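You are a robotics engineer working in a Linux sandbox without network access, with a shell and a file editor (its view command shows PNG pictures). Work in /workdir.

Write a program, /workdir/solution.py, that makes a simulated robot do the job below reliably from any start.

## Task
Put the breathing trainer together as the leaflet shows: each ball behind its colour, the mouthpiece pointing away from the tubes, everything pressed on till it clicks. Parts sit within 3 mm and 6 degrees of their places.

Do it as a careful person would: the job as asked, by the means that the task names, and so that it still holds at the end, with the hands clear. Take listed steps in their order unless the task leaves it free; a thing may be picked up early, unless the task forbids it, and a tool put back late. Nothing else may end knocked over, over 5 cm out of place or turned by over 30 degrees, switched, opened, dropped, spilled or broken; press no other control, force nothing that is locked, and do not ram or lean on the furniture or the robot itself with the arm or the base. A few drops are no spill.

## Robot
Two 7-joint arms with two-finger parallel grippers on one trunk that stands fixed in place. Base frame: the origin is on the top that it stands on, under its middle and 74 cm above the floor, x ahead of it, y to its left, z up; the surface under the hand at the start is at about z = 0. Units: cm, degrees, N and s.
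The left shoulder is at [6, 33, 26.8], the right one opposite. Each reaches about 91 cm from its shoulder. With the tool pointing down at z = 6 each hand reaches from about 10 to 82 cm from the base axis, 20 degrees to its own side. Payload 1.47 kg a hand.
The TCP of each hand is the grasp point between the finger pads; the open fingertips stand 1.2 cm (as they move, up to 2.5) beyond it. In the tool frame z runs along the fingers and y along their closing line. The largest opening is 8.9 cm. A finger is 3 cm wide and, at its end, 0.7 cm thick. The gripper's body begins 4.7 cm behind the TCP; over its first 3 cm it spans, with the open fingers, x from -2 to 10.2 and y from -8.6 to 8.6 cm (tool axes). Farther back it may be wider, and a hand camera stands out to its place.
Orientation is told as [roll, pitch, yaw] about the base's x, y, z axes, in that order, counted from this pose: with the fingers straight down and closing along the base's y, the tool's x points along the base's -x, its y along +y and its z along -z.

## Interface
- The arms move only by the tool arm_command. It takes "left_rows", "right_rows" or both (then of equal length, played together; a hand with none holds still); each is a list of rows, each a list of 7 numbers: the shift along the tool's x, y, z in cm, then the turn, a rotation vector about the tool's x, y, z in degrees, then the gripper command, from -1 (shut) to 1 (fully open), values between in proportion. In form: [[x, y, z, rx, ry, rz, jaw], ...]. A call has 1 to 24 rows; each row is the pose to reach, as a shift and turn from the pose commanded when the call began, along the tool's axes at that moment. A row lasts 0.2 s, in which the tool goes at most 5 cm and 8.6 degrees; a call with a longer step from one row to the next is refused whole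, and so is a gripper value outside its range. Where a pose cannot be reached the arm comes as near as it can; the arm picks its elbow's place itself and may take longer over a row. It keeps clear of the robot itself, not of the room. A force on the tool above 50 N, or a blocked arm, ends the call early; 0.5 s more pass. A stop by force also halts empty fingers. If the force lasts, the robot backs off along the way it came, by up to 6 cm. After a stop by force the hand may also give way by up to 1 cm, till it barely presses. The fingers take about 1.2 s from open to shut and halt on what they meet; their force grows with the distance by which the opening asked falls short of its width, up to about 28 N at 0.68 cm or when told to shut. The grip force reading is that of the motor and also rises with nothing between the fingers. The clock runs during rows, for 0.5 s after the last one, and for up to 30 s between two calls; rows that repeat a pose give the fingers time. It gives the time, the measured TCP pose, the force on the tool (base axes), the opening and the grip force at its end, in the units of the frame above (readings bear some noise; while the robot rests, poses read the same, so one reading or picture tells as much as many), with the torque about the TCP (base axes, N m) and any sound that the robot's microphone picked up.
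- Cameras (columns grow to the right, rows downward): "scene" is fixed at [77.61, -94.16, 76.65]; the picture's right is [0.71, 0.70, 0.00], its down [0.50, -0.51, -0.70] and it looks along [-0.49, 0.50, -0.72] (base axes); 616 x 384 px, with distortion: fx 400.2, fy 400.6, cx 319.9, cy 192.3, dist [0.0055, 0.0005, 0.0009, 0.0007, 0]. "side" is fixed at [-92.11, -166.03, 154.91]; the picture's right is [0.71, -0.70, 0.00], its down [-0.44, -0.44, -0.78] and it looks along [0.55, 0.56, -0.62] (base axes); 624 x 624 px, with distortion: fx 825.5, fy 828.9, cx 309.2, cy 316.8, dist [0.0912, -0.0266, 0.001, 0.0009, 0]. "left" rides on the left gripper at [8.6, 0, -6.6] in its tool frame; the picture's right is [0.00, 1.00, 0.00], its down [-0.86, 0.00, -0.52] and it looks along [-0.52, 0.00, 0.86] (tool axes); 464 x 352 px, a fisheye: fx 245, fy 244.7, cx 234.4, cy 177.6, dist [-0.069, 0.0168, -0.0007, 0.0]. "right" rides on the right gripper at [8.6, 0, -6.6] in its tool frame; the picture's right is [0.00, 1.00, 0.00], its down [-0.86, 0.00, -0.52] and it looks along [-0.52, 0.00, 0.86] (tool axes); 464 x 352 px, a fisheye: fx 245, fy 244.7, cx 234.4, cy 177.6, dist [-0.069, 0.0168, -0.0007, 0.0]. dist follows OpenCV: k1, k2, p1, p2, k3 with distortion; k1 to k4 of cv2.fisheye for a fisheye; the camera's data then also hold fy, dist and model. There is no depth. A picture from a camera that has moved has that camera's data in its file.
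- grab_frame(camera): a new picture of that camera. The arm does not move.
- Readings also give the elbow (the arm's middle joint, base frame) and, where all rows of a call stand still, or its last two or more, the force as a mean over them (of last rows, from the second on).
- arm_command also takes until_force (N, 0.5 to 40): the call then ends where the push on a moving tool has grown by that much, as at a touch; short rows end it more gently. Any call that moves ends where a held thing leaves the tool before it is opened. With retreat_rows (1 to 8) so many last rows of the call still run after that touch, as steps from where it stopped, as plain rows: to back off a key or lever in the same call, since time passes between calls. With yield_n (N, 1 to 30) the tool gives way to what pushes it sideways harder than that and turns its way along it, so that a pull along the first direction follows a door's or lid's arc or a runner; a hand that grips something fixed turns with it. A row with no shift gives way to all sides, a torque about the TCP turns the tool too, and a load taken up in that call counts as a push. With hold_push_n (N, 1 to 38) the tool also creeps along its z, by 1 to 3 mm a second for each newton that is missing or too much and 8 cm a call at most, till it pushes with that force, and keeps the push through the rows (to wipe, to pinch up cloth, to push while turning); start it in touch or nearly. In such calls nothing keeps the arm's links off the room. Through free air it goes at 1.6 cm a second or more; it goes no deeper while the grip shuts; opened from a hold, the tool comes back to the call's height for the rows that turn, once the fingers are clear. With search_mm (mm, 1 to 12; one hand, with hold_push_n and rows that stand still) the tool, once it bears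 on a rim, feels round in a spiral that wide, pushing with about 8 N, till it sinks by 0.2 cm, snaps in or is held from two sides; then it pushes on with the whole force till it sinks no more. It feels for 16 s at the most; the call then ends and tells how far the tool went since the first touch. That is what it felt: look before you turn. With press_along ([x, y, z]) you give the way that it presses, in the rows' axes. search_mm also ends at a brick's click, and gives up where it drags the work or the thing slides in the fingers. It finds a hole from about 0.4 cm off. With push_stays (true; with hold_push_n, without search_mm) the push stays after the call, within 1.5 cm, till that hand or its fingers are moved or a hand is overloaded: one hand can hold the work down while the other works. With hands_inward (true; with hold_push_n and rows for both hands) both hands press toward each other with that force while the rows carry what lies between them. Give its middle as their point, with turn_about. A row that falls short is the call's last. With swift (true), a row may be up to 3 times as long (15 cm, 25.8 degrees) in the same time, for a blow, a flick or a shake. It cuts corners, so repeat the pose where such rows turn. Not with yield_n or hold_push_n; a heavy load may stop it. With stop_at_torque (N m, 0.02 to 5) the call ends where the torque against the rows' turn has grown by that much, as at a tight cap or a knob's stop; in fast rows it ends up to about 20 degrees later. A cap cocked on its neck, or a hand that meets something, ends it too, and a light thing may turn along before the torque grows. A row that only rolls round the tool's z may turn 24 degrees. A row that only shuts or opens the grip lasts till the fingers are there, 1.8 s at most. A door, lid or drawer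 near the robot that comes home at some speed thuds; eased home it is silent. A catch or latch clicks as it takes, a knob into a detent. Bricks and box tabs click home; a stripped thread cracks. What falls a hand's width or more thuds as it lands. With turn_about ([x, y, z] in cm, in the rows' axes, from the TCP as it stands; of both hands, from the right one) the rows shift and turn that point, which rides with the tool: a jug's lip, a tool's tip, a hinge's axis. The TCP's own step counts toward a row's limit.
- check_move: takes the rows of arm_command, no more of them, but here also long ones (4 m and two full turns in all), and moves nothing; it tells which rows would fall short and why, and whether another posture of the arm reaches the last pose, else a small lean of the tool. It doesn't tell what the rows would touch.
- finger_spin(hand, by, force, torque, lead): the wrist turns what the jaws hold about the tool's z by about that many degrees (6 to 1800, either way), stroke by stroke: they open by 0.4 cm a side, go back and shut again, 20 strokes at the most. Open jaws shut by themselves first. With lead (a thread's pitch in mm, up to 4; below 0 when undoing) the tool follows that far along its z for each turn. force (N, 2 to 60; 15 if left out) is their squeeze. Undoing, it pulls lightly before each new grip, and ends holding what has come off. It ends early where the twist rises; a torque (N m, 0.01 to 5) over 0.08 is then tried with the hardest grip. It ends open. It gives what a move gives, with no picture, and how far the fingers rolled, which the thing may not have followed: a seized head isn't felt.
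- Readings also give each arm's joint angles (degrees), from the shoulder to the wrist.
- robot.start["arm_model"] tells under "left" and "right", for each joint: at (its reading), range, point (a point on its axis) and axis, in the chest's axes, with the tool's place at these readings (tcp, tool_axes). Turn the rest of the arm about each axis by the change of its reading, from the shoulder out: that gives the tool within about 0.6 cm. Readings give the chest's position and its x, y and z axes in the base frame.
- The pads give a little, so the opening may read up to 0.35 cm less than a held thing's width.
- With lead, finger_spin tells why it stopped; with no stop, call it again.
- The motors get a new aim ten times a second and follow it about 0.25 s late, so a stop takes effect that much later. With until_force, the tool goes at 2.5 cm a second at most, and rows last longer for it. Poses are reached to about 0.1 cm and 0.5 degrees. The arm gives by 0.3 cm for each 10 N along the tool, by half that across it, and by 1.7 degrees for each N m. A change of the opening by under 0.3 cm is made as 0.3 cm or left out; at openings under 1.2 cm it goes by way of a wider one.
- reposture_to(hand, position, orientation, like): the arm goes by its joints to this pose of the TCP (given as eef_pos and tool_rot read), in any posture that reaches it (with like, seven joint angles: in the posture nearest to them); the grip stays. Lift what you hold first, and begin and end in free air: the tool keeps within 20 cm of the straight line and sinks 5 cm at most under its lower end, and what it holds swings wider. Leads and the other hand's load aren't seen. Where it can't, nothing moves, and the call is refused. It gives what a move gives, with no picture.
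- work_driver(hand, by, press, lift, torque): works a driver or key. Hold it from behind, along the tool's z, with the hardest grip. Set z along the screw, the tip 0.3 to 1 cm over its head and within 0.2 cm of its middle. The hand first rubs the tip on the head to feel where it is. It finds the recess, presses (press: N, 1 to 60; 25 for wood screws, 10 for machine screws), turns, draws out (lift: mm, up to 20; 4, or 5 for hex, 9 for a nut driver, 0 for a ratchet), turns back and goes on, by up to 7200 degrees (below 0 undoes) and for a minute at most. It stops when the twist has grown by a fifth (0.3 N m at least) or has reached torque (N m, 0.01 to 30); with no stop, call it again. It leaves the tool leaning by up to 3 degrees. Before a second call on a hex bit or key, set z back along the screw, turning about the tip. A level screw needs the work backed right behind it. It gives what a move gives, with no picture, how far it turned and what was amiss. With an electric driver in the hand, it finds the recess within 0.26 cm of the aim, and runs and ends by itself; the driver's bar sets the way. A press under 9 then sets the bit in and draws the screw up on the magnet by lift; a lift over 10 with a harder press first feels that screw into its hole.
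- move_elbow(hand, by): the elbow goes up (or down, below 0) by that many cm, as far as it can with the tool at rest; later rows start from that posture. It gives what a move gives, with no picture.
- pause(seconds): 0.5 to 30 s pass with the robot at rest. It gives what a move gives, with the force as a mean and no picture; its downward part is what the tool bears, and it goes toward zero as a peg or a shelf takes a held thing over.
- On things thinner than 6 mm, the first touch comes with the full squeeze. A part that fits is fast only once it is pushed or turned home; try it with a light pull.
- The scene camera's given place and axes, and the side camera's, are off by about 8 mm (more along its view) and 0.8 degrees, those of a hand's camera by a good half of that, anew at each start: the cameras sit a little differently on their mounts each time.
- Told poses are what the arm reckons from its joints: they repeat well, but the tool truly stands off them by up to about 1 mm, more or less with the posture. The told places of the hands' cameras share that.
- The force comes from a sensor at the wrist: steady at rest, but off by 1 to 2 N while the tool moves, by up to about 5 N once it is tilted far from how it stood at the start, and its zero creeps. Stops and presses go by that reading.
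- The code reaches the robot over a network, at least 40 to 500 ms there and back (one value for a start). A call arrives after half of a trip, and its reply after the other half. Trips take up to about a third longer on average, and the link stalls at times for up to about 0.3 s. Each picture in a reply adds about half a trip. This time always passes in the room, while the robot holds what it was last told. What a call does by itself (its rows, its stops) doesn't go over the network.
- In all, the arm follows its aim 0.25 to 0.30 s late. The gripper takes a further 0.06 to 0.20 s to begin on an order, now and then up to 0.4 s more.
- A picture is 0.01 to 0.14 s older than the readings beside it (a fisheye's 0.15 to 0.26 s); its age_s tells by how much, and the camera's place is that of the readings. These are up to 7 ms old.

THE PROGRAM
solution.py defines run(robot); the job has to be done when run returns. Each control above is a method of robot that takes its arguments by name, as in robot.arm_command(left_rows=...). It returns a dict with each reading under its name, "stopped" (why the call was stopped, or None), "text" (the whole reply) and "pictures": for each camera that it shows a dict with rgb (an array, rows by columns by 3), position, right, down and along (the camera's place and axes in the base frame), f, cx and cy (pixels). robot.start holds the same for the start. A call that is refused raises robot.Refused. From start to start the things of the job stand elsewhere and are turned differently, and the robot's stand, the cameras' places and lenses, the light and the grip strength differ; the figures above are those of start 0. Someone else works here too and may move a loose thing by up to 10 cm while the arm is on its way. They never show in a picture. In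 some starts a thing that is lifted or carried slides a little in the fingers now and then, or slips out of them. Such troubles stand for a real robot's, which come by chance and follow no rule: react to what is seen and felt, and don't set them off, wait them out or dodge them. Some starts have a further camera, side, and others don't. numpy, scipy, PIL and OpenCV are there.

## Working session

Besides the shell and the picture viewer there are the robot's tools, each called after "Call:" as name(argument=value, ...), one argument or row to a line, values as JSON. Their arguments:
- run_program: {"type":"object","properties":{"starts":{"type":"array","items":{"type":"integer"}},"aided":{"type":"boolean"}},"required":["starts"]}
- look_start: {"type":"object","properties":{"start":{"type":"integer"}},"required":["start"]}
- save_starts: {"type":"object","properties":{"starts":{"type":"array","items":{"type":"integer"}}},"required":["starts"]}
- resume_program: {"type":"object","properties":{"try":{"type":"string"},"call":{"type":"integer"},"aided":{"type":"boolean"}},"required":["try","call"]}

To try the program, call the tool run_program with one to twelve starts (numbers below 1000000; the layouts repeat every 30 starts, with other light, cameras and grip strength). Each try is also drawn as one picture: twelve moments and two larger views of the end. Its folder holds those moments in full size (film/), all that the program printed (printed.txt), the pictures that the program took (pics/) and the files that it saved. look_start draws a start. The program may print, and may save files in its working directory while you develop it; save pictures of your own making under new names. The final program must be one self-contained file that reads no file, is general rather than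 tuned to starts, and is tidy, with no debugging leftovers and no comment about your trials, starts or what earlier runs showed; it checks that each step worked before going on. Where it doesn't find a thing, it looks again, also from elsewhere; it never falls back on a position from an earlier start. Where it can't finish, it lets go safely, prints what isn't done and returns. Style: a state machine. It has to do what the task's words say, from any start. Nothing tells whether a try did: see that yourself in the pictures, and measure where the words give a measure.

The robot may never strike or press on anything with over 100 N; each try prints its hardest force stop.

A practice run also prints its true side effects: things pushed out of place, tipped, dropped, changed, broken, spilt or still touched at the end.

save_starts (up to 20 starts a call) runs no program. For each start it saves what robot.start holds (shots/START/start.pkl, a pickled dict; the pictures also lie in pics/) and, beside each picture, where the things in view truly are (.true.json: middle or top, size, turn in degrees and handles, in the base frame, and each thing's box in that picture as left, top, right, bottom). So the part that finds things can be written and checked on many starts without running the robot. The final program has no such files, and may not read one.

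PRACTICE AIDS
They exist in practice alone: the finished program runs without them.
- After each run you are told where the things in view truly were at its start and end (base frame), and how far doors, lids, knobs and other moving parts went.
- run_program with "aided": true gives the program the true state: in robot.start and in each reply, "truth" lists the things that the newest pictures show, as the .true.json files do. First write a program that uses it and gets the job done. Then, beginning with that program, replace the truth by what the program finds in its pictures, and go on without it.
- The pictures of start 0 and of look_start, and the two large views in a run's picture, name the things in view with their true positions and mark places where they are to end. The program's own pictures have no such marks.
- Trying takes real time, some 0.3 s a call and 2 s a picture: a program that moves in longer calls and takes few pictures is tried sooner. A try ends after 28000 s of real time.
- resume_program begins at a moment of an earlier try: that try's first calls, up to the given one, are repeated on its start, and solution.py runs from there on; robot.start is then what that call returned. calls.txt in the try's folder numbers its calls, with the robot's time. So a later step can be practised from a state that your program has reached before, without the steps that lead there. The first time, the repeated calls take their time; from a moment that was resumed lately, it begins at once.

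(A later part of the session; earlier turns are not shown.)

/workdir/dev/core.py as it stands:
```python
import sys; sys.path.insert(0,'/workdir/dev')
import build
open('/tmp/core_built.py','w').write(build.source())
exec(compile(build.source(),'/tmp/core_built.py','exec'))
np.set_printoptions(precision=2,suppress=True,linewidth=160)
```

```bash
cd /workdir; cat src/h_job.py
```

```text
# ---------------------------------------------------------------- the job

SURVEY_SPOTS = ((26, -74), (33, -56), (24, -38), (33, -20), (24, -2), (30, 12))
EXTRA_FORCES = (5, 8, 13)
PROBES_A_TRY = 5
MOST_TRIES = 4
MOST_SETBACKS = 14


class State(Enum):
    PREPARE = auto()
    SURVEY = auto()
    STUDY_BASE = auto()
    CHOOSE = auto()
    FIND = auto()
    VERIFY = auto()
    NUDGE = auto()
    PICK = auto()
    CARRY = auto()
    ALIGN = auto()
    DROP_IN = auto()
    FEEL = auto()
    SQUARE_UP = auto()
    PRESS_ON = auto()
    SET_DOWN = auto()
    CHECK = auto()
    PUSH_HOME = auto()
    REFASTEN = auto()
    RECOVER = auto()
    INSPECT = auto()
    GIVE_UP = auto()
    DONE = auto()


def outward(point):
    """The heading at which the camera stands beyond a point, seen from the arm's foot."""
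    return bearing(np.subtract(point[:2], SHOULDER[:2]))


def dot_colours(base, views):
    """The colours of the base's three dots, in the order of the sockets."""
    dots = apply(base.pose, [(*dot, DOT_TOP) for dot in DOTS])
    strength = {colour: sum(read(view.channel(colour), view.pixels(dots)).clip(0) for view in views)
                for colour in COLOURS}
    return max(permutations(COLOURS), key=lambda order: sum(strength[colour][i] for i, colour in enumerate(order)))


class Job:
    """The state machine. Each state is a method that returns the next state."""

    def __init__(self, robot):
        self.robot, self.arm, self.lens, self.scene = robot, Arm(robot), Lens(robot.start), Scene()
        self.survey_views = []
        self.steps = []
        self.plan = None
        self.hold = None
        self.place = None
        self.sought = None
        self.searches = {}
        self.doubted = None
        self.maybe_in_seat = False
        self.setbacks = 0
        self.failed = []
        self.tries = 0
        self.presses = 0

    def run(self):
        state = State.PREPARE
        while state is not State.DONE:
            try:
                state = getattr(self, state.name.lower())()
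            except (Trouble, self.robot.Refused) as trouble:
                print(f"{state.name.lower()}: {trouble}")
                self.setbacks += 1
                state = State.RECOVER if self.setbacks <= MOST_SETBACKS else State.GIVE_UP

    # ---- helpers

    @property
    def step(self):
        return self.steps[len(self.scene.seated)]

    @property
    def base(self):
        return self.scene.of_kind(BASE)[0]

    def wanted(self, kind):
        """How many things of a kind should be lying about."""
        left = sum(step.kind is kind for step in self.steps[len(self.scene.seated):])
        held = bool(self.hold) and self.plan.thing.kind is kind
        return (1 if kind is BASE or kind is TRAY else left) - held

    def hand(self):
        gap = round(self.arm.gap, 1)
        return laden(gap, self.hold.kind, self.hold.pose) if self.hold else hand_balls(gap)

    def way_obstacles(self):
        low = self.hold and carry_height(self.hold.kind) < TALLEST
        return Obstacles(self.scene.solids()) if low else self.scene.overhead()

    def swing_to(self, joints):
        travel(self.arm, joints, self.hand(), self.way_obstacles())

    def rise(self):
        """Goes straight up till the hand and its load are over everything."""
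        rise = max(rise_for(self.arm.tool, self.hand(), carry_height(self.hold.kind) if self.hold else TALLEST),
                   rise_for(self.arm.tool, hand_balls(round(self.arm.gap, 1)), TALLEST))
        if rise > 0.3:
            self.arm.reach(shifted(self.arm.tool, UP * rise), within=1.0)

    def look(self, in_doubt=False):
        """Takes a picture, and with it measures how a held part sits."""
        view = View(self.arm.picture(), self.lens, self.arm.gap)
        if self.hold:
            self.hold.update(view, self.scene.blockers(), in_doubt)
            view.blockers += bodies_at(view.tool @ self.hold.pose, self.hold.kind.shape)
        return view

    def look_at(self, point, headings, distance, slant):
        """The views of a point from about each of the headings, as far as the arm can get there."""
        views = []
        for heading in headings:
            for joints in view_postures(point, heading, distance, slant, self.hand(), self.way_obstacles())[:15:5]:
                with suppress(NoWay):
                    self.swing_to(joints)
                    views.append(self.look())
                    break
        return views

    def look_over_table(self):
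        spots = SURVEY_SPOTS if self.arm.tool[1, 3] < SHOULDER[1] else SURVEY_SPOTS[::-1]
        return [view for spot in spots for view in self.look_at(np.r_[spot, 0], [outward(spot) / 2], 42, 0)]

    def search(self, places):
        """Ever wider looks for something that may be at one of some places, as (views, area) pairs."""
        for headings, place in product(np.array([(-50, 50), (140, -140)]), places):
            yield self.look_at(np.r_[place[:2], 4], outward(place) + headings, 27, 22), around(place, 16)
        yield self.look_over_table(), TABLE_AREA
        cells = self.scene.grid.points()[10::22, 10::22][ndimage.maximum_filter(self.scene.bare, 9)[10::22, 10::22]]
        for cell in sorted(cells[cells[:, 0] < 50], key=lambda cell: norm(cell - (places or cells)[0])):
            yield self.look_at(cell + 4 * UP, [outward(cell)], 28, 15), around(cell, 13)

    def miss(self, thing):
        """Forgets a thing that is not where it was, and has it looked for. A false find counts as no setback."""
        self.scene.forget(thing)
        if thing.is_sure:
            self.searches.pop(thing.kind.name, None)
        else:
            self.setbacks -= 1
        raise Trouble(f"the {thing.kind.name} is not where it was")

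    def follow(self, thing, views):
        """Measures a thing anew; the last of the views must show it."""
        if not self.scene.track(thing, views):
            self.miss(thing)

    def aim(self):
        """The tool pose that brings the held part to its place."""
        return (self.base.pose if self.plan.to_seat else np.eye(4)) @ self.place @ inv(self.hold.pose)

    def height(self):
        """How far the held part is above its place."""
        return self.arm.tool[2, 3] - self.aim()[2, 3]

    def let_go(self):
        self.arm.ease_off()
        width, self.hold = self.hold.grip.width, None
        self.arm.open_to(width + RELEASE)
        self.rise()

    def push_on(self, step):
        """Presses with the shut fingertips on the part in a step's seat; False if they did not meet it."""
        kind, self.arm.clicked = step.kind, False
        visit = plan_push(kind, self.base.pose @ step.seat, Obstacles(self.scene.solids()))
        if not visit:
            return False
        place = inv(self.base.pose) @ visit.tool
        self.arm.open_to(0)
        self.swing_to(visit.hover)
        self.follow(self.base, [self.look()])
        self.arm.reach(shifted(self.base.pose @ place, UP * kind.entry), TOUCH)
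        met = self.arm.sink(kind.entry + 1.0, kind.force + EXTRA_FORCES[-1])
        self.rise()
        return met

    def put_off_step(self):
        """Moves the present step behind the others for the same kind of part."""
        now = len(self.scene.seated)
        self.steps.insert(now + self.wanted(self.step.kind), self.steps.pop(now))

    def step_done(self):
        self.scene.last_seen.pop(self.step.kind.name, None)
        self.scene.seated.append(self.step)
        self.maybe_in_seat, self.setbacks, self.failed = False, 0, []
        return State.CHOOSE

    # ---- states

    def prepare(self):
        self.arm.rise_and_park_left()
        return State.SURVEY

    def survey(self):
        views = self.survey_views = self.look_over_table()
        self.lens.cast = colour_cast(views)
        self.scene.map_table(views)
        self.scene.update(views, TABLE_AREA, [(BASE, 1)])
        return State.CHOOSE

    def study_base(self):
        """Looks at the base from all round, to learn the dots' colours and how the camera sits."""
        base, views = self.base, []
        for heading, distance, slant in ((-170, 24, 20), (-90, 24, 20), (0, 24, 20), (-90, 38, 0)):
            views += self.look_at(base.centre, [bearing(base.pose[:3, 0]) + heading], distance, slant)
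        fit = fit_shape(BASE.shape, base.pose, views, ON_FLOOR, spans=(32, 24, 16, 12, 8, 4, 3, 2), calibrate=True)
        if not believable(BASE, fit, 1.45):
            self.lens.offset = np.eye(4)
            self.miss(base)
        base.pose = fit.pose
        self.steps = leaflet_steps(dot_colours(base, views))
        kinds = [TRAY, COVER, FILTER, MOUTHPIECE, *BALLS.values()]
        self.scene.update(self.survey_views, TABLE_AREA, [(kind, 1) for kind in kinds])
        return State.CHOOSE

    def choose(self):
        if self.setbacks > MOST_SETBACKS:
            return State.GIVE_UP
        if not self.scene.of_kind(BASE) and not (self.hold and self.plan.thing.kind is BASE):
            self.sought = BASE
            return State.FIND
        if not self.steps:
            return State.STUDY_BASE
        if self.hold:
            return State.CARRY
        if self.maybe_in_seat:
            return State.CHECK
        if self.arm.popped:
            return State.REFASTEN
        if len(self.scene.seated) == len(self.steps):
            return State.INSPECT
        things = self.scene.of_kind(self.step.kind)
        if not things:
            self.sought = self.step.kind
            return State.FIND
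        things.sort(key=lambda thing: apart(thing.pose, self.base.pose))
        for thing in things:
            self.plan = (thing.is_sure or thing.is_upright) and plan_next(self.scene, thing, self.steps, self.failed)
            if not (thing.is_sure or self.plan and self.plan.to_seat):
                self.doubted = thing
                return State.VERIFY
            if self.plan:
                return State.NUDGE if self.plan.route.grip is SHUT else State.PICK
        self.miss(things[0])

    def find(self):
        """Goes on with the search for a kind of thing; it is begun afresh after each pick."""
        name = self.sought.name
        kinds = [BASE, TRAY, COVER, FILTER, MOUTHPIECE, *BALLS.values(), TUBE] if self.steps else [BASE]
        places = [self.scene.last_seen[name]] if name in self.scene.last_seen else []
        if TRAY_TOP in self.sought.rests[0].floors:
            places += [tray.centre for tray in self.scene.of_kind(TRAY)]
        for views, area in self.searches.setdefault(name, self.search(places)):
            self.scene.update(views, area, [(kind, self.wanted(kind)) for kind in kinds])
            if self.scene.of_kind(self.sought):
                return State.CHOOSE
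        self.searches.clear()
        self.scene.mirages.clear()
        self.setbacks += MOST_SETBACKS // 3
        raise Trouble(f"the {name} is nowhere to be seen")

    def verify(self):
        """Has a close look at a thing before anything is moved for its sake."""
        thing = self.doubted
        views = self.look_at(thing.centre, outward(thing.centre) + np.array([-100, 0, 100]), 20, 22)
        if not self.scene.study(thing, views):
            self.miss(thing)
        return State.CHOOSE

    def nudge(self):
        """Pushes a part along the table, out of a place where the fingers cannot take it."""
        thing, route = self.plan.thing, self.plan.route
        self.arm.open_to(0)
        self.swing_to(route.pick.hover)
        self.follow(thing, [self.look()])
        self.arm.land(route.pick.tool)
        self.arm.glide(route.place.tool, TOUCH)
        self.arm.glide(shifted(self.arm.tool, unit(route.pick.tool[:3, 3] - route.place.tool[:3, 3]) / 2), TOUCH)
        thing.pose, thing.is_sure, self.doubted = route.place.part, False, thing
        self.setbacks += 1
        self.rise()
        return State.VERIFY

    def pick(self):
        thing, route = self.plan.thing, self.plan.route
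        hold = inv(route.pick.tool) @ route.pick.part
        self.failed.append(route.pick.tool)
        self.arm.open_to(route.grip.width + OPENING)
        self.swing_to(route.pick.hover)
        views = [self.look()]
        self.follow(thing, views)
        if apart(thing.pose @ inv(hold), route.pick.tool) > 0.8:
            raise Trouble(f"the {thing.kind.name} has shifted")
        top = skin(put(thing.pose, route.kind.solids))[:, 2].max()
        tool = thing.pose @ inv(hold)
        self.arm.reach(shifted(tool, UP * rise_for(tool, self.hand(), top - 0.5)), TOUCH)
        self.follow(thing, views + [self.look()])
        self.arm.land(thing.pose @ inv(hold))
        self.arm.close_on(route.grip.width)
        self.failed.pop()
        hold = inv(self.arm.tool) @ thing.pose
        hold = shifted(hold, apply(hold, route.grip.point) * (0, -1, 0))
        self.hold = Hold(route, hold, self.look(), self.scene.blockers(thing))
        self.tries = self.presses = 0
        self.scene.take(thing)
        self.searches.clear()
        self.rise()
        return State.CARRY

    def carry(self):
        """Takes the held part over its place. One that was pressed in vain is offered another seat, if there is one."""
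        self.look(in_doubt=self.tries > 0)
        if self.presses:
            self.put_off_step()
        self.tries, self.presses = self.tries + 1, 0
        hold, route, visit = self.hold, self.plan.route, None
        goal = self.base.pose @ self.step.release if self.plan.to_seat else route.place.part
        if self.tries <= MOST_TRIES and not self.arm.popped:
            obstacles = Obstacles(self.scene.solids())
            visit = plan_place(hold.kind, hold.grip, hold.pose, goal, obstacles, SLACK, self.failed)
        if not visit:
            self.plan = self.plan._replace(to_seat=False)
            back = route.pick._replace(part=route.pick.tool @ hold.pose)
            visit = self.tries <= MOST_TRIES + 2 and plan_parking(self.scene, hold, self.arm.tool[:3, 3]) or back
        self.failed.append(visit.tool)
        self.place = inv(self.base.pose) @ visit.part if self.plan.to_seat else visit.part
        self.swing_to(visit.hover)
        return State.ALIGN if self.plan.to_seat else State.SET_DOWN

    def align(self):
        kind, hovering = self.step.kind, self.aim()
        views = [self.look()]
        self.follow(self.base, views)
        if norm(step_between(hovering, self.aim()) * (1, 1, 1, 0.15, 0.15, 0.15)) > 1.2:
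            raise Trouble(f"the base or the {kind.name} has shifted")
        self.arm.reach(shifted(self.aim(), UP * (kind.entry + 1.4)), TOUCH)
        self.follow(self.base, views + [self.look()])
        return State.FEEL if kind.force else State.DROP_IN

    def drop_in(self):
        self.arm.land(self.aim())
        self.follow(self.base, [self.look()])
        if apart(self.arm.tool, self.aim()) > 0.6:
            raise Trouble(f"the {self.hold.kind.name} is not over its tube")
        self.maybe_in_seat = True
        self.let_go()
        return State.CHECK

    def feel(self):
        """Lowers the part at one spot after another till it enters its seat."""
        kind, probes = self.step.kind, []
        self.arm.clicked, rim = False, kind.entry
        for _ in range(PROBES_A_TRY * self.tries):
            tip = self.hold.pose[:3, 3]
            over = shifted(self.aim(), np.r_[next_probe(probes), rim + (0.4 if probes else 0.75)])
            self.arm.reach(over, TOUCH, within=0.08, tip=tip)
            bearing_point = self.arm.bear_down(self.height() + 0.5, tip)
            if self.height() < -0.7:
                raise Trouble(f"the {kind.name} met nothing at its seat")
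            if self.arm.popped:
                raise Trouble("a part has come loose")
            if self.arm.clicked or self.height() < rim - ENTERED:
                return State.SQUARE_UP if self.hold.grip.rolls and not self.arm.clicked else State.PRESS_ON
            place = apply(self.arm.tool, tip) - apply(self.aim(), tip)
            probes.append(Probe(place[:2], place[2], bearing_point * kind.hint))
            rim = max(rim, place[2])
            self.arm.glide(shifted(self.arm.tool, UP * (rim + 0.7 - self.height())))
            self.look()
        raise Trouble(f"the {kind.name} did not find its seat")

    def square_up(self):
        """Turns an entered part about its foot till it stands straight and points the right way."""
        kind = self.step.kind
        for _ in range(4):
            self.arm.ease_off()
            self.follow(self.base, [self.look()])
            part = self.arm.tool @ self.hold.pose
            miss = step_between(self.base.pose @ self.place, part)
            entered = norm(miss[:2]) < 0.5 and miss[2] < kind.entry - ENTERED / 2 and norm(miss[3:5]) < 8
            if self.arm.clicked or entered and norm(miss[3:]) < 2:
                return State.PRESS_ON
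            if not entered:
                raise Trouble(f"the {kind.name} is not in its seat")
            self.arm.glide(part @ pose(turn=rot_vector(-miss[3:])) @ inv(self.hold.pose))
        raise Trouble(f"the {kind.name} does not stand straight")

    def press_on(self):
        """Presses, harder each time, till the part clicks."""
        kind = self.step.kind
        if not self.arm.clicked and self.presses < len(EXTRA_FORCES):
            force = kind.force + EXTRA_FORCES[self.presses]
            self.presses += 1
            self.arm.sink(max(self.height(), 0) + 0.15, force - max(self.arm.force[2], 0))
            if not self.arm.clicked:
                return State.SQUARE_UP
        if not self.arm.clicked and self.wanted(kind):
            raise Trouble(f"the {kind.name} does not click in this seat")
        self.maybe_in_seat = True
        self.let_go()
        return self.step_done() if self.arm.clicked else State.CHECK

    def set_down(self):
        thing = self.plan.thing
        self.look()
        self.arm.reach(shifted(self.aim(), UP * 2), TOUCH)
        self.look()
        if self.arm.glide(shifted(self.aim(), UP * 0.7), TOUCH) and not self.arm.sink(2.0, 2.5):
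            raise Trouble(f"the {thing.kind.name} did not come to rest")
        thing.pose = self.place
        self.scene.add(thing)
        self.setbacks += 1
        self.failed.pop()
        self.doubted, is_doubtful = thing, thing.kind is not BASE and not self.hold.was_seen
        self.let_go()
        return State.VERIFY if is_doubtful else State.CHOOSE

    def check(self):
        """Looks whether a part that has left the hand without a click is in its seat."""
        step = self.step
        for heading in (-90, -120):
            centre = apply(self.base.pose @ step.seat, step.kind.shape[0].centre)
            views = self.look_at(centre, [bearing(self.base.pose[:3, 0]) + heading], 22, 40)
            self.follow(self.base, views)
            if self.scene.shows_in_seat(step, views):
                return State.PUSH_HOME if step.kind.force else self.step_done()
        self.maybe_in_seat = False
        self.scene.last_seen.setdefault(step.kind.name, centre)
        return State.CHOOSE

    def push_home(self):
        """Presses on a part that stands in its seat."""
        self.maybe_in_seat = self.push_on(self.step)
        if not self.arm.clicked:
            raise Trouble(f"the {self.step.kind.name} did not click home")
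        return self.step_done()

    def refasten(self):
        """Presses once more on each seated part that can be got at, since one of them has come loose."""
        for step in self.scene.seated:
            if step.kind.force:
                self.push_on(step)
        self.arm.popped = False
        return State.CHOOSE

    def recover(self):
        if self.hold and not self.arm.held_width:
            self.scene.last_seen[self.plan.thing.kind.name] = apply(self.arm.tool, self.hold.pose[:3, 3])
            self.hold, self.maybe_in_seat = None, self.plan.to_seat
        if not self.hold and self.arm.jaw == -1 and self.arm.gap > 0.5:
            self.arm.open_to(self.arm.gap + RELEASE)
        try:
            self.rise()
        except Trouble:
            self.arm.glide(shifted(self.arm.tool, rot_z(outward(self.arm.tool[:3, 3])) @ ALONG_X), TOUCH)
            raise
        return State.CHOOSE if self.survey_views else State.PREPARE

    def inspect(self):
        """Looks the whole trainer over."""
        views = self.look_at(self.base.centre + 5 * UP, bearing(self.base.pose[:3, 0]) + np.array([-130, -50]), 24, 35)
        self.follow(self.base, views)
        doubtful = ", ".join(step.name for step in self.steps if not self.scene.shows_in_seat(step, views))
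        print("All steps are made." + f" The last look could not confirm: {doubtful}." * bool(doubtful))
        return State.DONE

    def give_up(self):
        """Puts down what is held, takes the hand clear and tells what is left."""
        with suppress(Trouble, self.robot.Refused):
            visit = self.hold and self.arm.held_width and plan_parking(self.scene, self.hold, self.arm.tool[:3, 3])
            if visit:
                self.rise()
                self.swing_to(visit.hover)
        with suppress(Trouble, self.robot.Refused):
            if self.hold and self.arm.held_width:
                self.arm.glide(shifted(self.arm.tool, -UP * self.arm.tool[2, 3]), touch=3)
        with suppress(Trouble, self.robot.Refused):
            self.hold = None
            self.arm.open_to(self.arm.gap + RELEASE)
            self.rise()
        print("Not done:", ", ".join(step.name for step in self.steps[len(self.scene.seated):]) or "everything")
        return State.DONE


def run(robot):
    Job(robot).run()
```

```bash
cd /workdir; sed -n 165,222p runs/043_start233/log.txt | cut -c1-260; cat dev/truthscene.py dev/t_plan.py; cat dev/hook_log.py
```

```text
FEEL call 286 t None cpu 69
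   bear 0 short [-0.07 0.02 0.17] cop [1.26 -1.99] F [-4.6, -2.5, 7.3]  n 291
PRESS_ON call 291 t 549.4 cpu 69
   sink True [0.32 18.70] short [-0.15 -0.05 0.04] F [-1.1, -3.0, 2.2] ['heard: snap'] n 292
CHOOSE call 294 t 555.8 cpu 69
   plan ('filter', True, 'lean 22>22 cost 2.8', '[15.82 -51.53 0.00]', '[15.33 -6.06 1.55]')
PICK call 294 t 555.8 cpu 70
   track filter True 0.61/88 at [15.78 -51.56 1.92]
   track filter True 0.90/139 0.85/229 0.85/227 at [15.78 -51.55 1.92]
   closed 3.72 28.3 [-0.4, -0.4, -1.2]
   hold0 0.79/130 0.76 bias [0.11 0.20 -0.20 0.66 -1.26 -0.26] at [15.81 -51.46 1.88]
CARRY call 307 t 582.5 cpu 70
   hold same 0.72 at [15.83 -51.44 17.96] n 309
ALIGN call 311 t 589.2 cpu 70
   hold same 0.79 at [15.37 -5.85 17.96] n 313
   track base True 0.99/184 0.99/184 at [15.05 -11.86 6.85]
   hold same 0.77 at [15.35 -6.10 5.95] n 316
   track base True 0.84/187 0.92/372 0.92/372 at [15.07 -11.85 6.85]
FEEL call 316 t None cpu 71
   bear 0 short [-0.00 -0.03 0.14] cop [0.74 0.21] F [-1.1, -1.7, 6.0]  n 323
PRESS_ON call 323 t 608.8 cpu 71
   sink True [0.29 16.00] short [0.03 -0.03 0.02] F [-0.4, 0.5, 0.4] ['heard: snap'] n 324
CHOOSE call 326 t 615.1 cpu 71
VERIFY call 326 t 615.1 cpu 71
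   spot mouthpiece 3 views [0.86 0.84 0.51 0.50 0.41]  ['at [34.57 -55.24 1.27]']
   study mouthpiece True 3 views [0.90 0.89 0.87 0.87 0.87]  at [34.56 -55.24 1.26]
CHOOSE call 338 t None cpu 77
   plan ('base', False, 'lean 0>0 cost 0.5', '[15.07 -11.85 0.00]', '[15.00 -12.00 0.00]')
PICK call 338 t None cpu 88
   track base True 0.97/67 0.97/67 at [15.21 -11.74 6.85]
   track base True 0.98/65 0.98/129 0.98/129 at [15.21 -11.72 6.85]
   closed 4.0 26.6 [-1.6, -2.3, 2.4]
   hold0 0.12/174 0.39 bias [0.00 0.00 0.00 0.00 0.00 0.00] at [15.13 -11.70 6.84]
CARRY call 352 t 674.0 cpu 88
   hold same 0.39 at [15.09 -11.72 11.77] n 354
SET_DOWN call 355 t 677.2 cpu 88
   hold same 0.40 at [14.97 -11.97 11.91] n 357
   hold same 0.40 at [14.85 -12.03 8.82] n 360
CHOOSE call 364 t 690.8 cpu 88
   plan ('base', False, 'lean 0>0 cost 0.6', '[15.00 -12.00 0.00]', '[15.00 -12.00 0.00]')
PICK call 364 t 690.8 cpu 100
   track base True 0.98/66 0.98/66 at [15.11 -12.00 6.85]
   track base True 0.98/64 0.96/130 0.97/130 at [15.12 -11.98 6.85]
   closed 4.0 27.1 [-0.8, -0.9, -0.3]
   hold0 0.18/156 0.37 bias [0.00 0.00 0.00 0.00 0.00 0.00] at [15.01 -11.95 6.86]
CARRY call 377 t 720.5 cpu 101
   hold same 0.38 at [15.03 -11.91 11.84] n 379
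SET_DOWN call 380 t 723.7 cpu 101
   hold same 0.38 at [14.87 -11.97 11.85] n 382
   hold same 0.37 at [15.01 -12.00 8.91] n 385
CHOOSE call 389 t 737.3 cpu 101
   plan ('base', False, 'lean 0>0 cost 0.6', '[15.00 -12.00 0.00]', '[15.00 -12.00 0.00]')
PICK call 389 t 737.3 cpu 112
   track base True 0.98/66 0.98/66 at [15.04 -11.97 6.85]
   track base True 0.97/64 0.98/130 0.98/130 at [15.04 -11.97 6.85]
   closed 4.0 27.8 [-1.0, -2.5, 1.1]
   hold0 0.13/174 0.36 bias [0.00 0.00 0.00 0.00 0.00 0.00] at [14.99 -11.91 6.87]
CARRY call 402 t 766.5 cpu 113
from core import *
import json,glob
def truth_of(s):
    T={}
    for f in glob.glob(f'/workdir/shots/{s}/pics/*.true.json'):
        d=json.load(open(f)); d=d if isinstance(d,list) else d.get('things',d)
        for t in d:
            if 'size' in t: T[(t['name'],round(t['centre'][0]),round(t['centre'][1]))]=t
    return list(T.values())
def true_thing(t):
    n=t['name']; c=np.array(t['centre'],float); y=t.get('yaw',0)
    if n=='trainer base': return Thing(BASE,level(c[0],c[1],c[2]-6.85,y))
    if n=='peg drainer': return Thing(TRAY,level(c[0],c[1],0,y))
    if n=='clear tube': return Thing(TUBE,level(c[0],c[1],c[2]-5.75))
    if 'ball' in n: return Thing(BALLS[n.split()[0]],level(*c))
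    if n=='trainer cover': return Thing(COVER,level(c[0],c[1],c[2]-.9,y))
    if n=='air filter': return Thing(FILTER,level(c[0],c[1],c[2]-1.92))
    if n=='mouthpiece':
        if t['tilt']>45: return Thing(MOUTHPIECE,level(c[0],c[1],0,y+171)@MOUTHPIECE.rests[1].pose)
        return Thing(MOUTHPIECE,level(*c,y)@pose((0,1.05,-1.55)))
def scene_of(s):
    sc=Scene(); T=truth_of(s); sc.stands=None
    for t in T:
        th=true_thing(t)
        if th: sc.loose.append(th)
        if t['name']=='leaflet':
            sheet=level(*t['centre'][:2],0,t['yaw']+90)@level(-10.3)@pose(turn=rot_y(LEAFLET_TILT))
            sc.stands=put(sheet,[box(12,LEAFLET_WIDTH+2,0,LEAFLET_LENGTH,6)])
    return sc
from truthscene import *
import time,sys
from multiprocessing import Pool
def desc(v): 
    z=v.tool[:3,2]; return '%d/%.1f'%(between(z,-UP),v.cost)
def one(s):
    sc=scene_of(s)
    if sc.stands is None:
        sheet=level(47,-45,0,0)@pose(turn=rot_y(LEAFLET_TILT)); sc.stands=put(sheet,[box(12,LEAFLET_WIDTH+2,0,LEAFLET_LENGTH,6)])
    ys=[t.pose[1,3] for t in sc.loose]; g=sc.grid; sc.bare=(g.y>min(ys)-6)&(g.y<max(ys)+8)&(g.x<46)
    base=sc.of_kind(BASE)[0]; out=[]; t0=time.time(); steps=leaflet_steps(COLOURS)
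    for st in steps:
        th=sc.of_kind(st.kind)[0]
        for k in range(4):
            P=plan_next(sc,th,steps,())
            if not P: out.append(st.kind.name[:3]+' NONE'); break
            t,r=P.thing,P.route
            if P.to_seat:
                if r.cost>5: out.append(st.kind.name[:3]+' '+desc(r.pick)+'>'+desc(r.place))
                break
            out.append('move %s (%.0f,%.0f,%.0f)>(%.0f,%.0f,%.0f) '%(r.kind.name[:3],*t.pose[:2,3],bearing(t.pose[:3,1])-90,*r.place.part[:2,3],bearing(r.place.part[:3,0]))+desc(r.pick)+'>'+desc(r.place)); t.pose=r.place.part
        sc.take(th); sc.seated.append(st)
    return '%d %.0fs '%(s,time.time()-t0)+' | '.join(out)
if __name__=='__main__':
    for l in Pool(2).imap(one,[int(a) for a in sys.argv[1:]] or range(30)): print(l,flush=True)
import pickle, time, traceback, sys
class Recorder:
    def __init__(s, robot):
        s.r=robot; s.start=robot.start; s.Refused=robot.Refused; s.f=open('calls.pkl','wb'); s.n=0; s.last=robot.start; s.truth=robot.start.get('truth') or []
        pickle.dump(robot.start,s.f)
    def __getattr__(s,name):
        def call(**kw):
            s.n+=1
            try: r=getattr(s.r,name)(**kw)
            except s.Refused as e:
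                pickle.dump((name,kw,str(e)),s.f); s.f.flush(); raise
            pickle.dump((name,kw,{k:v for k,v in r.items() if k!='pictures' or name=='grab_frame'}),s.f); s.f.flush()
            s.last=r
            if 'pop' in ''.join(re.findall('heard:.*',r.get('text',''))): L('   !! POP | call',s.n)
            if name=='grab_frame': s.truth=r.get('truth') or []
            return r
        return call
LOG=open('log.txt','w')
def L(*a): print(*a,file=LOG,flush=True)
TN={'base':'trainer base','tray':'peg drainer','tube':'clear tube','cover':'trainer cover','filter':'air filter'}
TC={'base':(0,0,6.85),'tray':(0,0,1),'tube':(0,0,5.75),'cover':(0,0,.9),'filter':(0,0,1.92),'mouthpiece':(0,-1.05,1.55)}
def f2(v): return '['+' '.join('%.2f'%x for x in v)+']'
def terr(kind,F,axes=np.eye(3)):
    c=apply(F,TC.get(kind.name,(0,0,0))); T=[t for t in REC.truth if t['name']==TN.get(kind.name,kind.name)]
    if not T: return 'at '+f2(c)
    t=min(T,key=lambda t:norm(c-t['centre']))
    return 'err '+f2((c-t['centre'])@axes)+(' dyaw %.1f'%wrap(bearing(F[:3,0])-t['yaw']) if not kind.form and t['tilt']<20 else '')+(' tilt %.1f/%d'%(between(F[:3,2],UP),t['tilt']) if kind.form!='ball' and kind.name!='base' else '')
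def wrapf(owner,name,after):
    f=getattr(owner,name) if not isinstance(owner,dict) else owner[name]
    def g(*a,**k):
        r=f(*a,**k); after(r,*a,**k); return r
    if isinstance(owner,dict): owner[name]=g
    else: setattr(owner,name,g)
LASTFIT=[]
wrapf(globals(),'fit_shape',lambda r,*a,**k:LASTFIT.append(r))
def scores(n): 
    s=' '.join('%.2f/%d'%(f.score,f.seen) for f in LASTFIT[-n:]); LASTFIT.clear(); return s
wrapf(Scene,'track',lambda r,s,t,v:L('   track',t.kind.name,r,scores(3),terr(t.kind,t.pose)))
wrapf(Scene,'spot',lambda r,s,k,v,a:L('   spot',k.name,len(v),'views',f2(sorted([f.score for f in LASTFIT],reverse=True)[:5]),scores(1)and'',[terr(k,t.pose) for t in r[:4]]))
def seatlog(r,s,st,v):
    seat=s.of_kind(BASE)[0].pose@st.seat
    if st.kind.form=='ball':
        P=apply(seat,np.vstack([circle(0.3,0.3),circle(0.6,0.3)]))
        return L('   inseat',st.name,r,f2([np.median(read(w.channel('paint'),w.pixels(P))) for w in v]),terr(st.kind,seat))
    F=LASTFIT[-1].pose; L('   inseat',st.name,r,scores(1),f2(step_between(seat,F)),terr(st.kind,F))
wrapf(Scene,'shows_in_seat',seatlog)
wrapf(Scene,'study',lambda r,s,t,v:L('   study',t.kind.name,r,len(v),'views',f2(sorted([f.score for f in LASTFIT],reverse=True)[:5]),scores(1)and'',terr(t.kind,t.pose)))
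wrapf(Scene,'map_table',lambda r,s,v:L('   leaflet',[f2(apply(o.frame,(-6,0,-15.5))) for o in s.stands],[t['centre'] for t in REC.truth if t['name']=='leaflet']))
def dmove(h,a,b):
    return f2(np.r_[apply(b,h.grip.point)-apply(a,h.grip.point),np.degrees(Rotation.from_matrix(b[:3,:3]@a[:3,:3].T).as_rotvec())])
_init=Hold.__init__; _upd=Hold.update
def hinit(h,route,frame,v,bl):
    _init(h,route,frame,v,bl); L('   hold0',scores(1),'%.2f'%h.first_match,'bias',dmove(h,h.pose,h.bias@h.pose),terr(h.kind,v.tool@h.pose,v.tool[:3,:3]))
def hupd(h,v,bl,d):
    LASTFIT.clear(); old=h.pose; m=h._match(v,bl); _upd(h,v,bl,d); n=len(LASTFIT)
    if not n: return L('   hold same',m and '%.2f'%m,terr(h.kind,v.tool@h.pose,v.tool[:3,:3]),'n',REC.n)
    f=LASTFIT[0]; LASTFIT.clear(); n=(n,round(float(m),2))
    L('   hold',n,'%.2f/%d'%(f.score,f.seen),'saw',dmove(h,old,inv(h.bias)@inv(v.tool)@f.pose),'' if old is h.pose else 'SLID '+dmove(h,old,h.pose),'gap',JOB.arm.gap,terr(h.kind,v.tool@h.pose,v.tool[:3,:3]),'n',REC.n)
Hold.__init__=hinit; Hold.update=hupd
wrapf(globals(),'plan_next',lambda r,*a:L('   plan',r and (r.thing.kind.name,r.to_seat,'lean %d>%d cost %.1f'%(between(r.route.pick.tool[:3,2],-UP),between(r.route.place.tool[:3,2],-UP),r.route.cost),f2(r.route.pick.part[:3,3]),f2(r.route.place.part[:3,3]))))
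def short(a): return f2(apply(a.tool,JOB.hold.pose[:3,3])-apply(JOB.aim(),JOB.hold.pose[:3,3])) if JOB.hold else f2(a.tool[:3,3])
wrapf(Arm,'sink',lambda r,a,*b:b[1]>2.6 and L('   sink',r,f2(b),'short',short(a),'F',REC.last['right_ft_force'],re.findall('heard:.*',REC.last['text']),'n',REC.n))
wrapf(Arm,'bear_down',lambda r,a,*b:L('   bear 0 short',short(a),'cop',f2(r),'F',REC.last['right_ft_force'],'snap'*a.clicked,'n',REC.n))
wrapf(Job,'follow',lambda r,j,t,v:sys._getframe(2).f_code.co_name=='square_up' and L('   off_seat',f2(step_between(j.base.pose@j.place,j.arm.tool@j.hold.pose))))
wrapf(Arm,'close_on',lambda r,a,w:L('   closed',a.gap,REC.last['right_finger_force'],REC.last['right_ft_force']))
wrapf(Job,'study_base',lambda r,j:L('   lens',f2(step_between(np.eye(4),j.lens.offset)),f2(j.lens.cast),terr(BASE,j.base.pose),[s.name for s in j.steps[3:6]]))
def logged(name):
    f=getattr(Job,name)
    def g(s):
        L(name.upper(),'call',REC.n,'t',REC.last.get('t'),'cpu %.0f'%time.process_time()); LASTFIT.clear()
        try: return f(s)
        except Exception as e:
            L('   !!',type(e).__name__,e,'| call',REC.n,'tool',f2(s.arm.tool[:3,3]),'gap',s.arm.gap,REC.last.get('stopped'),REC.last.get('right_ft_force'))
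            if not isinstance(e,(Trouble,REC.Refused)): L(traceback.format_exc())
            raise
    setattr(Job,name,g)
for st in State:
    if st is not State.DONE: logged(st.name.lower())
def run(robot):
    global REC,JOB
    REC=Recorder(robot); JOB=Job(REC); JOB.run()
```

```bash
cd /workdir; cat src/f_scene.py | head -150; sed -n 1,35p runs/043_start233/log.txt | cut -c1-250; ls runs/043_start233 runs/043_start233/film; cat dev/replay.py
```

```text
# ---------------------------------------------------------------- what is on the table

TABLE_AREA = ((-6.0, -96.0), (72.0, 36.0))
SURE_TABLE = ((12.0, -48.0), (42.0, -2.0))
TALLEST = 14.5
LEAFLET_WIDTH = 42.0
LEAFLET_TILT = 30.3
LEAFLET_LENGTH = 31.0
UNKNOWN_STANDS = [box(60, 160, 0, 27, 72, -30)]
ON_FLOOR = np.array([1.0, 1.0, 0, 0, 0, 10])
NEAR_FLOOR = ON_FLOOR + (0, 0, 0.4, 0, 0, 0)
TIPPED = NEAR_FLOOR + (0, 0, 0, 4, 4, 0)
LEAST_SEEN = 20
BALL_PAINT = -0.02
ACROSS_SIGHT = unit(np.cross(ALONG_Y, -CAMERA[:3, 3]))


def around(point, reach):
    return point[:2] - reach, point[:2] + reach


def colour_cast(views):
    """The table's colour as the camera renders it; the pictures are divided by it."""
    cells = Grid(*SURE_TABLE, 1.0).points().reshape(-1, 3)
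    samples = []
    for view in views:
        pixels = view.pixels(cells)
        pixels = pixels[view.shows(pixels) & unblocked(view.camera[:3, 3], cells, view.blockers)].astype(int)
        samples.append(view.picture["rgb"][pixels[:, 1], pixels[:, 0]] + 1.0)
    colours = np.vstack(samples)
    return np.median(colours / colours.mean(axis=1, keepdims=True), axis=0)


def bare_table(grid, views):
    """The cells that some view shows as part of the table's wide, even top."""
    (x0, y0), (x1, y1) = SURE_TABLE
    seeds = (grid.x > x0) & (grid.x < x1) & (grid.y > y0) & (grid.y < y1)
    bare, patches = np.zeros(seeds.shape, bool), []
    for view in views:
        shades = np.log(view.picture["rgb"] + 8.0).transpose(2, 0, 1)
        even = np.max([ndimage.gaussian_gradient_magnitude(shade, 1.3) for shade in shades], axis=0) < 0.016
        even &= abs(view.channel("blue")) < 0.12
        labels = ndimage.label(ndimage.binary_opening(even, iterations=2))[0]
        labels, weight = grid.project(view, labels.astype(np.float32), 0.0)
        patches.append(np.where((weight > 0.04) & (labels == labels.round()), labels, 0).astype(int))
    for labels in patches * 2:
        votes = np.bincount(labels[seeds | bare], minlength=labels.max() + 1)
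        votes[0] = 0
        bare |= (votes > max(0.25 * votes.max(), 40))[labels]
    return bare


def stands(grid, bare):
    """The leaflet and other sheets that stand at the back, found as long straight borders of the bare table."""
    along = np.linspace(-0.5, 0.5, 21) * (LEAFLET_WIDTH - 2)
    end = LEAFLET_WIDTH / 2
    inner = [(x, y) for x in (0, 1, 5) for y in along]
    outer = [(x, y) for x in (-1, -2, -2) for y in along]
    for side in (1, -1):
        inner += [(x, side * (end - 1.5)) for x in range(1, 8)]
        outer += [(x, side * (end + 2)) for x in range(1, 8)]
    yaws = np.arange(-24, 25, 2)
    scores = np.array([grid.contrast(1.0 - bare, inner @ turn.T, [outer @ turn.T], 1.0)
                       for turn in rot_z(yaws)[:, :2, :2]])
    feet = []
    for x, y, layer in grid.peaks(scores * (grid.x > 33) * (grid.x < 58), 20, 0.4):
        if all(abs(y - foot[1, 3]) > LEAFLET_WIDTH for foot in feet):
            feet.append(level(x, y, 0, yaws[layer]))
    sheet = [box(12, LEAFLET_WIDTH + 2, 0, LEAFLET_LENGTH, 6)]
    found = [solid for foot in feet for solid in put(foot @ pose(turn=rot_y(LEAFLET_TILT)), sheet)]
    return found if any(foot[1, 3] < 5 for foot in feet) else UNKNOWN_STANDS


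def rest_of(kind, frame):
    axes = slice(2 if kind.form else 0, 3)
    return min(kind.rests, key=lambda rest: norm(rest.pose[2, axes] - frame[2, axes]))


def settled(kind, frame):
    """A pose, moved up or down to rest on the nearest floor."""
    floors = FLOORS[:1] if kind is BASE or kind is TRAY else FLOORS
    gaps = floors + apply(rest_of(kind, frame).pose, kind.shape[0].centre)[2] - apply(frame, kind.shape[0].centre)[2]
    return shifted(frame, UP * gaps[np.argmin(abs(gaps))])


class Thing:
    def __init__(self, kind, frame):
        self.kind, self.pose = kind, frame
        self.is_sure = False

    @property
    def centre(self):
        return apply(self.pose, self.kind.shape[0].centre)

    @property
    def is_upright(self):
        return rest_of(self.kind, self.pose) is self.kind.rests[0]

    def count_in(self, things):
        """How many of some things are of this one's kind and at its place."""
        return sum(other.kind is self.kind and norm(other.centre - self.centre) < 3.3 for other in things)


def bodies_of(things):
    return [pair for thing in things if thing.kind is not TRAY for pair in bodies_at(thing.pose, thing.kind.shape)]


class Scene:
    """Where things are, as far as that is known. Seated parts ride on the base."""

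    def __init__(self):
        self.grid = Grid(*TABLE_AREA, 0.75)
        self.bare = np.zeros(self.grid.x.shape, bool)
        self.stands = UNKNOWN_STANDS
        self.loose = []
        self.seated = []
        self.pegs = []
        self.last_seen = {}
        self.mirages = []

    def of_kind(self, kind):
        return [thing for thing in self.loose if thing.kind is kind]

    def riders(self, thing):
        return [Thing(step.kind, thing.pose @ step.seat) for step in self.seated if thing.kind is BASE]

    def things(self, *without):
        return [one for thing in self.loose if thing not in without for one in (thing, *self.riders(thing))]

    def solids_of_things(self, *without):
        things = self.things(*without)
        pegs = self.pegs if any(thing.kind is TRAY for thing in things) else []
        return pegs + [solid for thing in things for solid in put(thing.pose, thing.kind.solids)]

    def solids(self, *without):
        return ROBOT_SOLIDS + self.stands + self.solids_of_things(*without)

    def overhead(self):
        """The obstacles for moves that pass over everything on the table, wherever it may be by now."""
        return Obstacles(ROBOT_SOLIDS + self.stands + [box(300, 300, -5, TALLEST)])

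    def blockers(self, *without):
        return bodies_of(self.things(*without))

    def add(self, thing):
        """Notes a thing; the table under it counts as bare for when it has gone."""
        self.loose.append(thing)
        self.bare |= Obstacles(put(thing.pose, thing.kind.solids)).distance(self.grid.points(0.5)) < 2.5

    def take(self, thing):
PREPARE call 0 t 0.0 cpu 0
SURVEY call 5 t 10.8 cpu 0
   leaflet ['[66.00 -30.00 -2.00]'] []
   spot base 6 views [0.96 0.74 0.20 0.15 0.13]  ['at [38.28 -40.95 6.85]']
CHOOSE call 23 t None cpu 3
STUDY_BASE call 23 t None cpu 3
   spot tray 6 views [0.99 0.88 0.88 0.87 0.87]  ['at [21.68 -33.04 1.00]', 'at [30.10 19.09 1.00]']
   spot cover 6 views [0.97 0.96 0.48 0.48 0.41]  ['at [15.35 -76.71 0.90]']
   spot filter 6 views [0.61 0.58 0.53 0.53 0.29]  ['at [15.82 -51.53 1.92]']
   spot mouthpiece 6 views [0.79 0.78 0.50 0.48 0.48]  ['at [34.63 -55.28 1.28]']
   spot red ball 6 views [0.95 0.95 0.95 0.95 0.45]  ['at [18.64 -39.58 1.70]']
   spot yellow ball 6 views [0.76 0.76 0.75 0.69 0.17]  ['at [16.80 -27.74 1.70]']
   spot green ball 6 views [0.97 0.97 0.97 0.97 0.50]  ['at [17.69 -33.66 1.70]']
   lens [-0.10 -0.25 0.24 0.17 0.13 0.18] [1.05 1.01 0.94] at [38.57 -41.06 6.85] ['red ball', 'yellow ball', 'green ball']
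CHOOSE call 35 t None cpu 21
FIND call 35 t None cpu 21
   spot tube 2 views [1.00 1.00 0.98 0.98 0.97]  ['at [26.56 -38.39 6.40]', 'at [25.69 -32.48 6.40]', 'at [24.63 -26.57 6.40]']
CHOOSE call 41 t None cpu 22
   plan ('base', False, 'lean 11>11 cost 2.2', '[38.57 -41.06 0.00]', '[15.00 -12.00 0.00]')
VERIFY call 41 t None cpu 33
   spot tube 3 views [0.85 0.83 0.80 0.75 0.74]  ['at [26.67 -38.31 6.40]']
   study tube True 3 views [0.65 0.65 0.65 0.64 0.64]  at [26.57 -38.34 6.40]
CHOOSE call 50 t None cpu 35
   plan ('base', False, 'lean 11>11 cost 2.2', '[38.57 -41.06 0.00]', '[15.00 -12.00 0.00]')
PICK call 50 t None cpu 47
   track base True 0.72/166 0.72/166 at [38.63 -40.98 6.85]
   track base True 0.77/179 0.72/345 0.73/345 at [38.62 -41.00 6.85]
   closed 2.6 28.2 [-0.3, -0.3, 0.0]
   hold0 0.78/165 0.84 bias [-0.04 0.21 -0.02 0.44 0.09 0.12] at [38.50 -40.94 6.89]
CARRY call 63 t 147.8 cpu 47
   hold same 0.88 at [38.49 -40.89 14.15] n 65
SET_DOWN call 66 t 152.6 cpu 47
   hold same 0.77 at [14.92 -11.98 14.10] n 68
   hold same 0.75 at [14.90 -11.92 8.83] n 71
CHOOSE call 75 t 167.1 cpu 47
runs/043_start233:
calls.pkl
calls.txt
film
film.png
log.txt
pics
printed.txt
solution.py

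runs/043_start233/film:
00_0s.png
01_42s.png
02_109s.png
03_173s.png
04_243s.png
05_339s.png
06_423s.png
07_584s.png
08_809s.png
09_996s.png
10_1171s.png
11_1325s.png
from vis import *
from truthscene import true_thing
KN={'tube':'clear tube','cover':'trainer cover','filter':'air filter','base':'trainer base'}
def episodes(run):
    """(kind name, [pick views], [held views]) from a log"""
    V=views_of(run); txt=open(f'/workdir/runs/{run}/log.txt').read().split('\n'); out=[]; cur=None
    for i,l in enumerate(txt):
        m=re.match(r"   plan \('([a-z ]+)'",l)
        if m: name=m[1]
        m=re.match(r'PICK call (\d+)',l)
        if m: n0=int(m[1])
        if l.startswith('   hold0'):
            ns=[n for n in V if n>n0][:3]; cur=(name,[V[n] for n in ns[:2]],[V[ns[2]]]); out.append(cur)
        m=re.match(r'   hold .* n (\d+)$',l)
        if m: cur[2].append(V[int(m[1])])
    return out
def near_true(v,name):
    T=true(v,KN.get(name,name))
    return min(T,key=lambda t:norm(apply(inv(v.tool),t['centre'])-(0,0,4))) if T else None
def true_blockers(v,but):
    out=[]
    for t in v.truth:
        th=t is not but and true_thing(t)
        if th and th.kind is not TRAY: out+=bodies_at(th.pose,th.kind.shape)
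    return out
def common(run):
    E=np.array([m.split() for m in re.findall(r'track base True .* err \[(.*?)\]',open(f'/workdir/runs/{run}/log.txt').read())],float)
    return np.median(E,0)
```

```bash
cd /workdir; cat src/e_parts.py
```

```text
# ---------------------------------------------------------------- the parts

# A way to lie: the pose on the table, the turn after which it looks the same, the heights of the surfaces
# to look on, and what shows of the part then, if that is not its shape.
Rest = namedtuple("Rest", "pose period floors shape", defaults=((0.0,), None))
# A way to be held. closing is None for any diameter; sink is how far the fingertips pass the point;
# rolls tells that the part's turn about its own axis matters, and that the pads do not fix it.
Grip = namedtuple("Grip", "point closing width sink rolls", defaults=(False,))
# rests: upright first, then ever harder to get up from; grips: the one that seats the part first;
# least_score: what a fit must reach to be believed; form: "round", "ball" or None;
# entry: how deep the part goes into its seat; force: what it takes to make it click;
# hint: whether a part that bears on its seat's rim must go toward that point (1) or away from it (-1);
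# held_shape: what shows of it between the fingers, if that is not its shape.
Kind = namedtuple("Kind", "name shape solids rests least_score grips form entry force hint held_shape",
                  defaults=((), None, 0.0, 0.0, 0, None))

COLOURS = ("red", "yellow", "green")
SOCKETS = ((-4.9, 2.4), (-1.1, 2.4), (2.7, 2.4))
DOTS = ((-4.9, -0.2), (-1.11, -0.2), (2.28, -0.2))
DOT_TOP = 1.67
PORT = (4.8, -3.0)
POST = (5.7, 2.4)
PEG_PLACES = tuple(product((-6.0, 0.0, 6.0), (-4.0, 4.0)))
PLATE_TOP = 1.46
TRAY_TOP = 0.65
FLOORS = np.array([0.0, TRAY_TOP, PLATE_TOP])
ALONG_X, ALONG_Y, ALONG_Z = np.eye(3)


def drum(*levels):
    """The rings of a round body, from (radius, height) pairs."""
    return [circle(radius, z) for radius, z in levels]


def dome(radius, z, height, angles):
    return [(radius * np.cos(angle), z + height * np.sin(angle)) for angle in np.radians(angles)]


def oval(half_width, half_height, distance):
    """A ring of the mouthpiece's spout."""
    return apply(pose((0, 0, 2.03), rot_vector((82, 0, 0))), circle(1, distance) * (half_width, half_height, 1))


def fallen(kind, *turns, period=360):
    """A kind with more rests: turned over by some rotation vectors, and touching the table."""
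    cloud = np.vstack([piece.ends[0] for piece in kind.shape if isinstance(piece, Body)])
    frames = [pose(turn=rot_vector(turn)) @ pose(-kind.shape[0].centre) for turn in turns]
    return kind._replace(rests=kind.rests + [
        Rest(shifted(frame, -UP * apply(frame, cloud)[:, 2].min()), period) for frame in frames])


BASE = Kind(
    "base",
    [Body([corners((-7.54, 7.54), (-5.34, 5.34), (0.45, PLATE_TOP))], "blue"),
     Body([corners((-0.75, 0.75), (-1.25, 1.25), (PLATE_TOP, 13.03)) + (*POST, 0)], "blue"),
     Body([circle(0.5, z, *POST) for z in (13.0, 13.7)], "blue"),
     Ring("spot", "dark", circle(0.91, 2.7, *PORT)),
     *(Ring("spot", "paint", circle(0.42, DOT_TOP, *dot)) for dot in DOTS)],
    [box(15.2, 10.8, 0, 1.5), box(11.2, 3.6, 0, 2.1, *SOCKETS[1]), cylinder(1.35, 0, 2.7, *PORT),
     box(1.6, 2.7, 0, 13.7, *POST)],
    [Rest(level(), 180)], 0.55, [Grip((*POST, 10.5), ALONG_Y, 2.6, 1.5)])
TRAY = Kind(
    "tray", [Body([corners((-9, 9), (-7, 7), (0, TRAY_TOP))], "white")], [box(18, 14, 0, 0.6)],
    [Rest(level(), 180)], 0.45)
TUBE = fallen(Kind(
    "tube",
    [Body(drum((1.35, 0), (1.35, 11.5)), "tint", clear=True), Ring("line", "ink", circle(1.42, 10.42)),
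     Ring("arc", "ink", circle(1.42, 1.08))],
    [cylinder(1.4, 0, 11.5)],
    [Rest(level(), 0, (TRAY_TOP, 0.0), [Ring("line", "ink", circle(1.42, 10.42))])], 0.42,
    [Grip((0, 0, 10.5), None, 2.8, 2.2), *(Grip((0, 0, z), None, 2.8, 0.5) for z in (9.5, 5.75, 2.0))],
    "round", 0.65, 17, -1,
    [Ring("line", "shade", circle(1.42, 10.42)), Ring("arc", "shade", circle(1.42, 1.08))]),
    (0, 90, 0), period=180)
BALLS = {colour: Kind(
    colour + " ball", [Body(drum(*dome(1.02, 0, 1.02, np.arange(-82.5, 90, 15))), colour)],
    [cylinder(1.05, -1.05, 1.05)], [Rest(level(z=1.05), 0, (TRAY_TOP, 0.0))], 0.6,
    [Grip((0, 0, 0), None, 2.1, 0.6)], "ball") for colour in COLOURS}
COVER = fallen(Kind(
    "cover",
    [Body([corners((-7.07, 7.07), (-1.96, 1.96), (0, 1.8))], "blue"),
     *(Ring("spot", "dark", circle(1.55, 0, x)[::-1]) for x, _ in SOCKETS),
     Ring("spot", "white", circle(0.82, 1.8, POST[0]))],
    [box(14.2, 4, 0, 1.8)], [Rest(level(), 180)], 0.6,
    [Grip((0, 0, 0.9), ALONG_Y, 4.0, 0.6), *(Grip((x, 0, 0.9), ALONG_Y, 4.0, 0.3) for x in (-5.2, 5.2)),
     *(Grip((x, 0, 0.9), ALONG_Z, 1.8, 1.0) for x in (-5.2, 5.2))], None, 0.65, 21),
    *np.outer((90, -90, 180), ALONG_Y), *np.outer((90, -90), ALONG_X), period=180)
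FILTER = fallen(Kind(
    "filter",
    [Body(drum((1.86, 1.45), (1.86, 2.72)), "white"), Body(drum((0.87, 0), (0.87, 1.5)), "white"),
     Body(drum((0.74, 2.7), (0.74, 3.85))), Ring("bottom", "band", circle(1.86, 1.8)),
     Ring("top", "band", circle(1.86, 2.2)), Ring("spot", "dark", circle(0.52, 3.85))],
    [cylinder(1.9, 1.3, 2.6), cylinder(0.86, 0, 3.85)], [Rest(level(), 0)], 0.5,
    [Grip((0, 0, 1.92), None, 3.8, 1.0)], "round", 1.1, 17, -1),
    *np.outer((55, 126, 180, 90), ALONG_Y))
MOUTHPIECE = fallen(Kind(
    "mouthpiece",
    [Body(drum((1.22, 0), *dome(1.22, 2.4, 0.69, (0, 20, 40, 60, 80))), "orange"),
     Body([oval(1.07, 0.54, 0.3), oval(0.95, 0.44, 3.15)], "orange"),
     Body([oval(1.1, 0.59, 3.15), oval(1.1, 0.59, 3.35)], "orange"), Ring("spot", "shade", oval(0.83, 0.33, 3.35))],
    [cylinder(1.25, 0, 3.1), box(2.2, 3.4, 1.5, 3.05, 0, -1.7)], [Rest(level(), 360)], 0.5,
    [Grip((0, 0, 1.5), ALONG_X, 2.5, 1.0, True), Grip((0, -1.05, 2.2), ALONG_Y, 4.6, 0.6),
     Grip((0, 0, 1.5), ALONG_Z, 3.1, 0.6), Grip((0, 0, 1.5), None, 2.5, 0.8)], None, 1.0, 12, 1),
    (41, 0, 0), *np.outer((94, -94, 148, -148, 180), ALONG_Y))


class Step:
    """A step of the leaflet: a part's seat in the base's frame, and the pose at which it is let go."""

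    def __init__(self, name, kind, seat, drop=0.0):
        self.name, self.kind, self.seat, self.release = name, kind, seat, shifted(seat, UP * drop)


def leaflet_steps(colours):
    """The steps in their order, given the colours of the dots in front of the sockets."""
    columns = list(zip(colours, SOCKETS))
    return [
        *(Step(f"tube behind the {colour} dot", TUBE, level(*socket, 1.65)) for colour, socket in columns),
        *(Step(f"{colour} ball", BALLS[colour], level(*socket, 2.7), 11.5) for colour, socket in columns),
        Step("cover", COVER, level(0, POST[1], 12.5)),
        Step("filter", FILTER, level(*PORT, 1.55)),
        Step("mouthpiece", MOUTHPIECE, level(*PORT, 4.4))]
```

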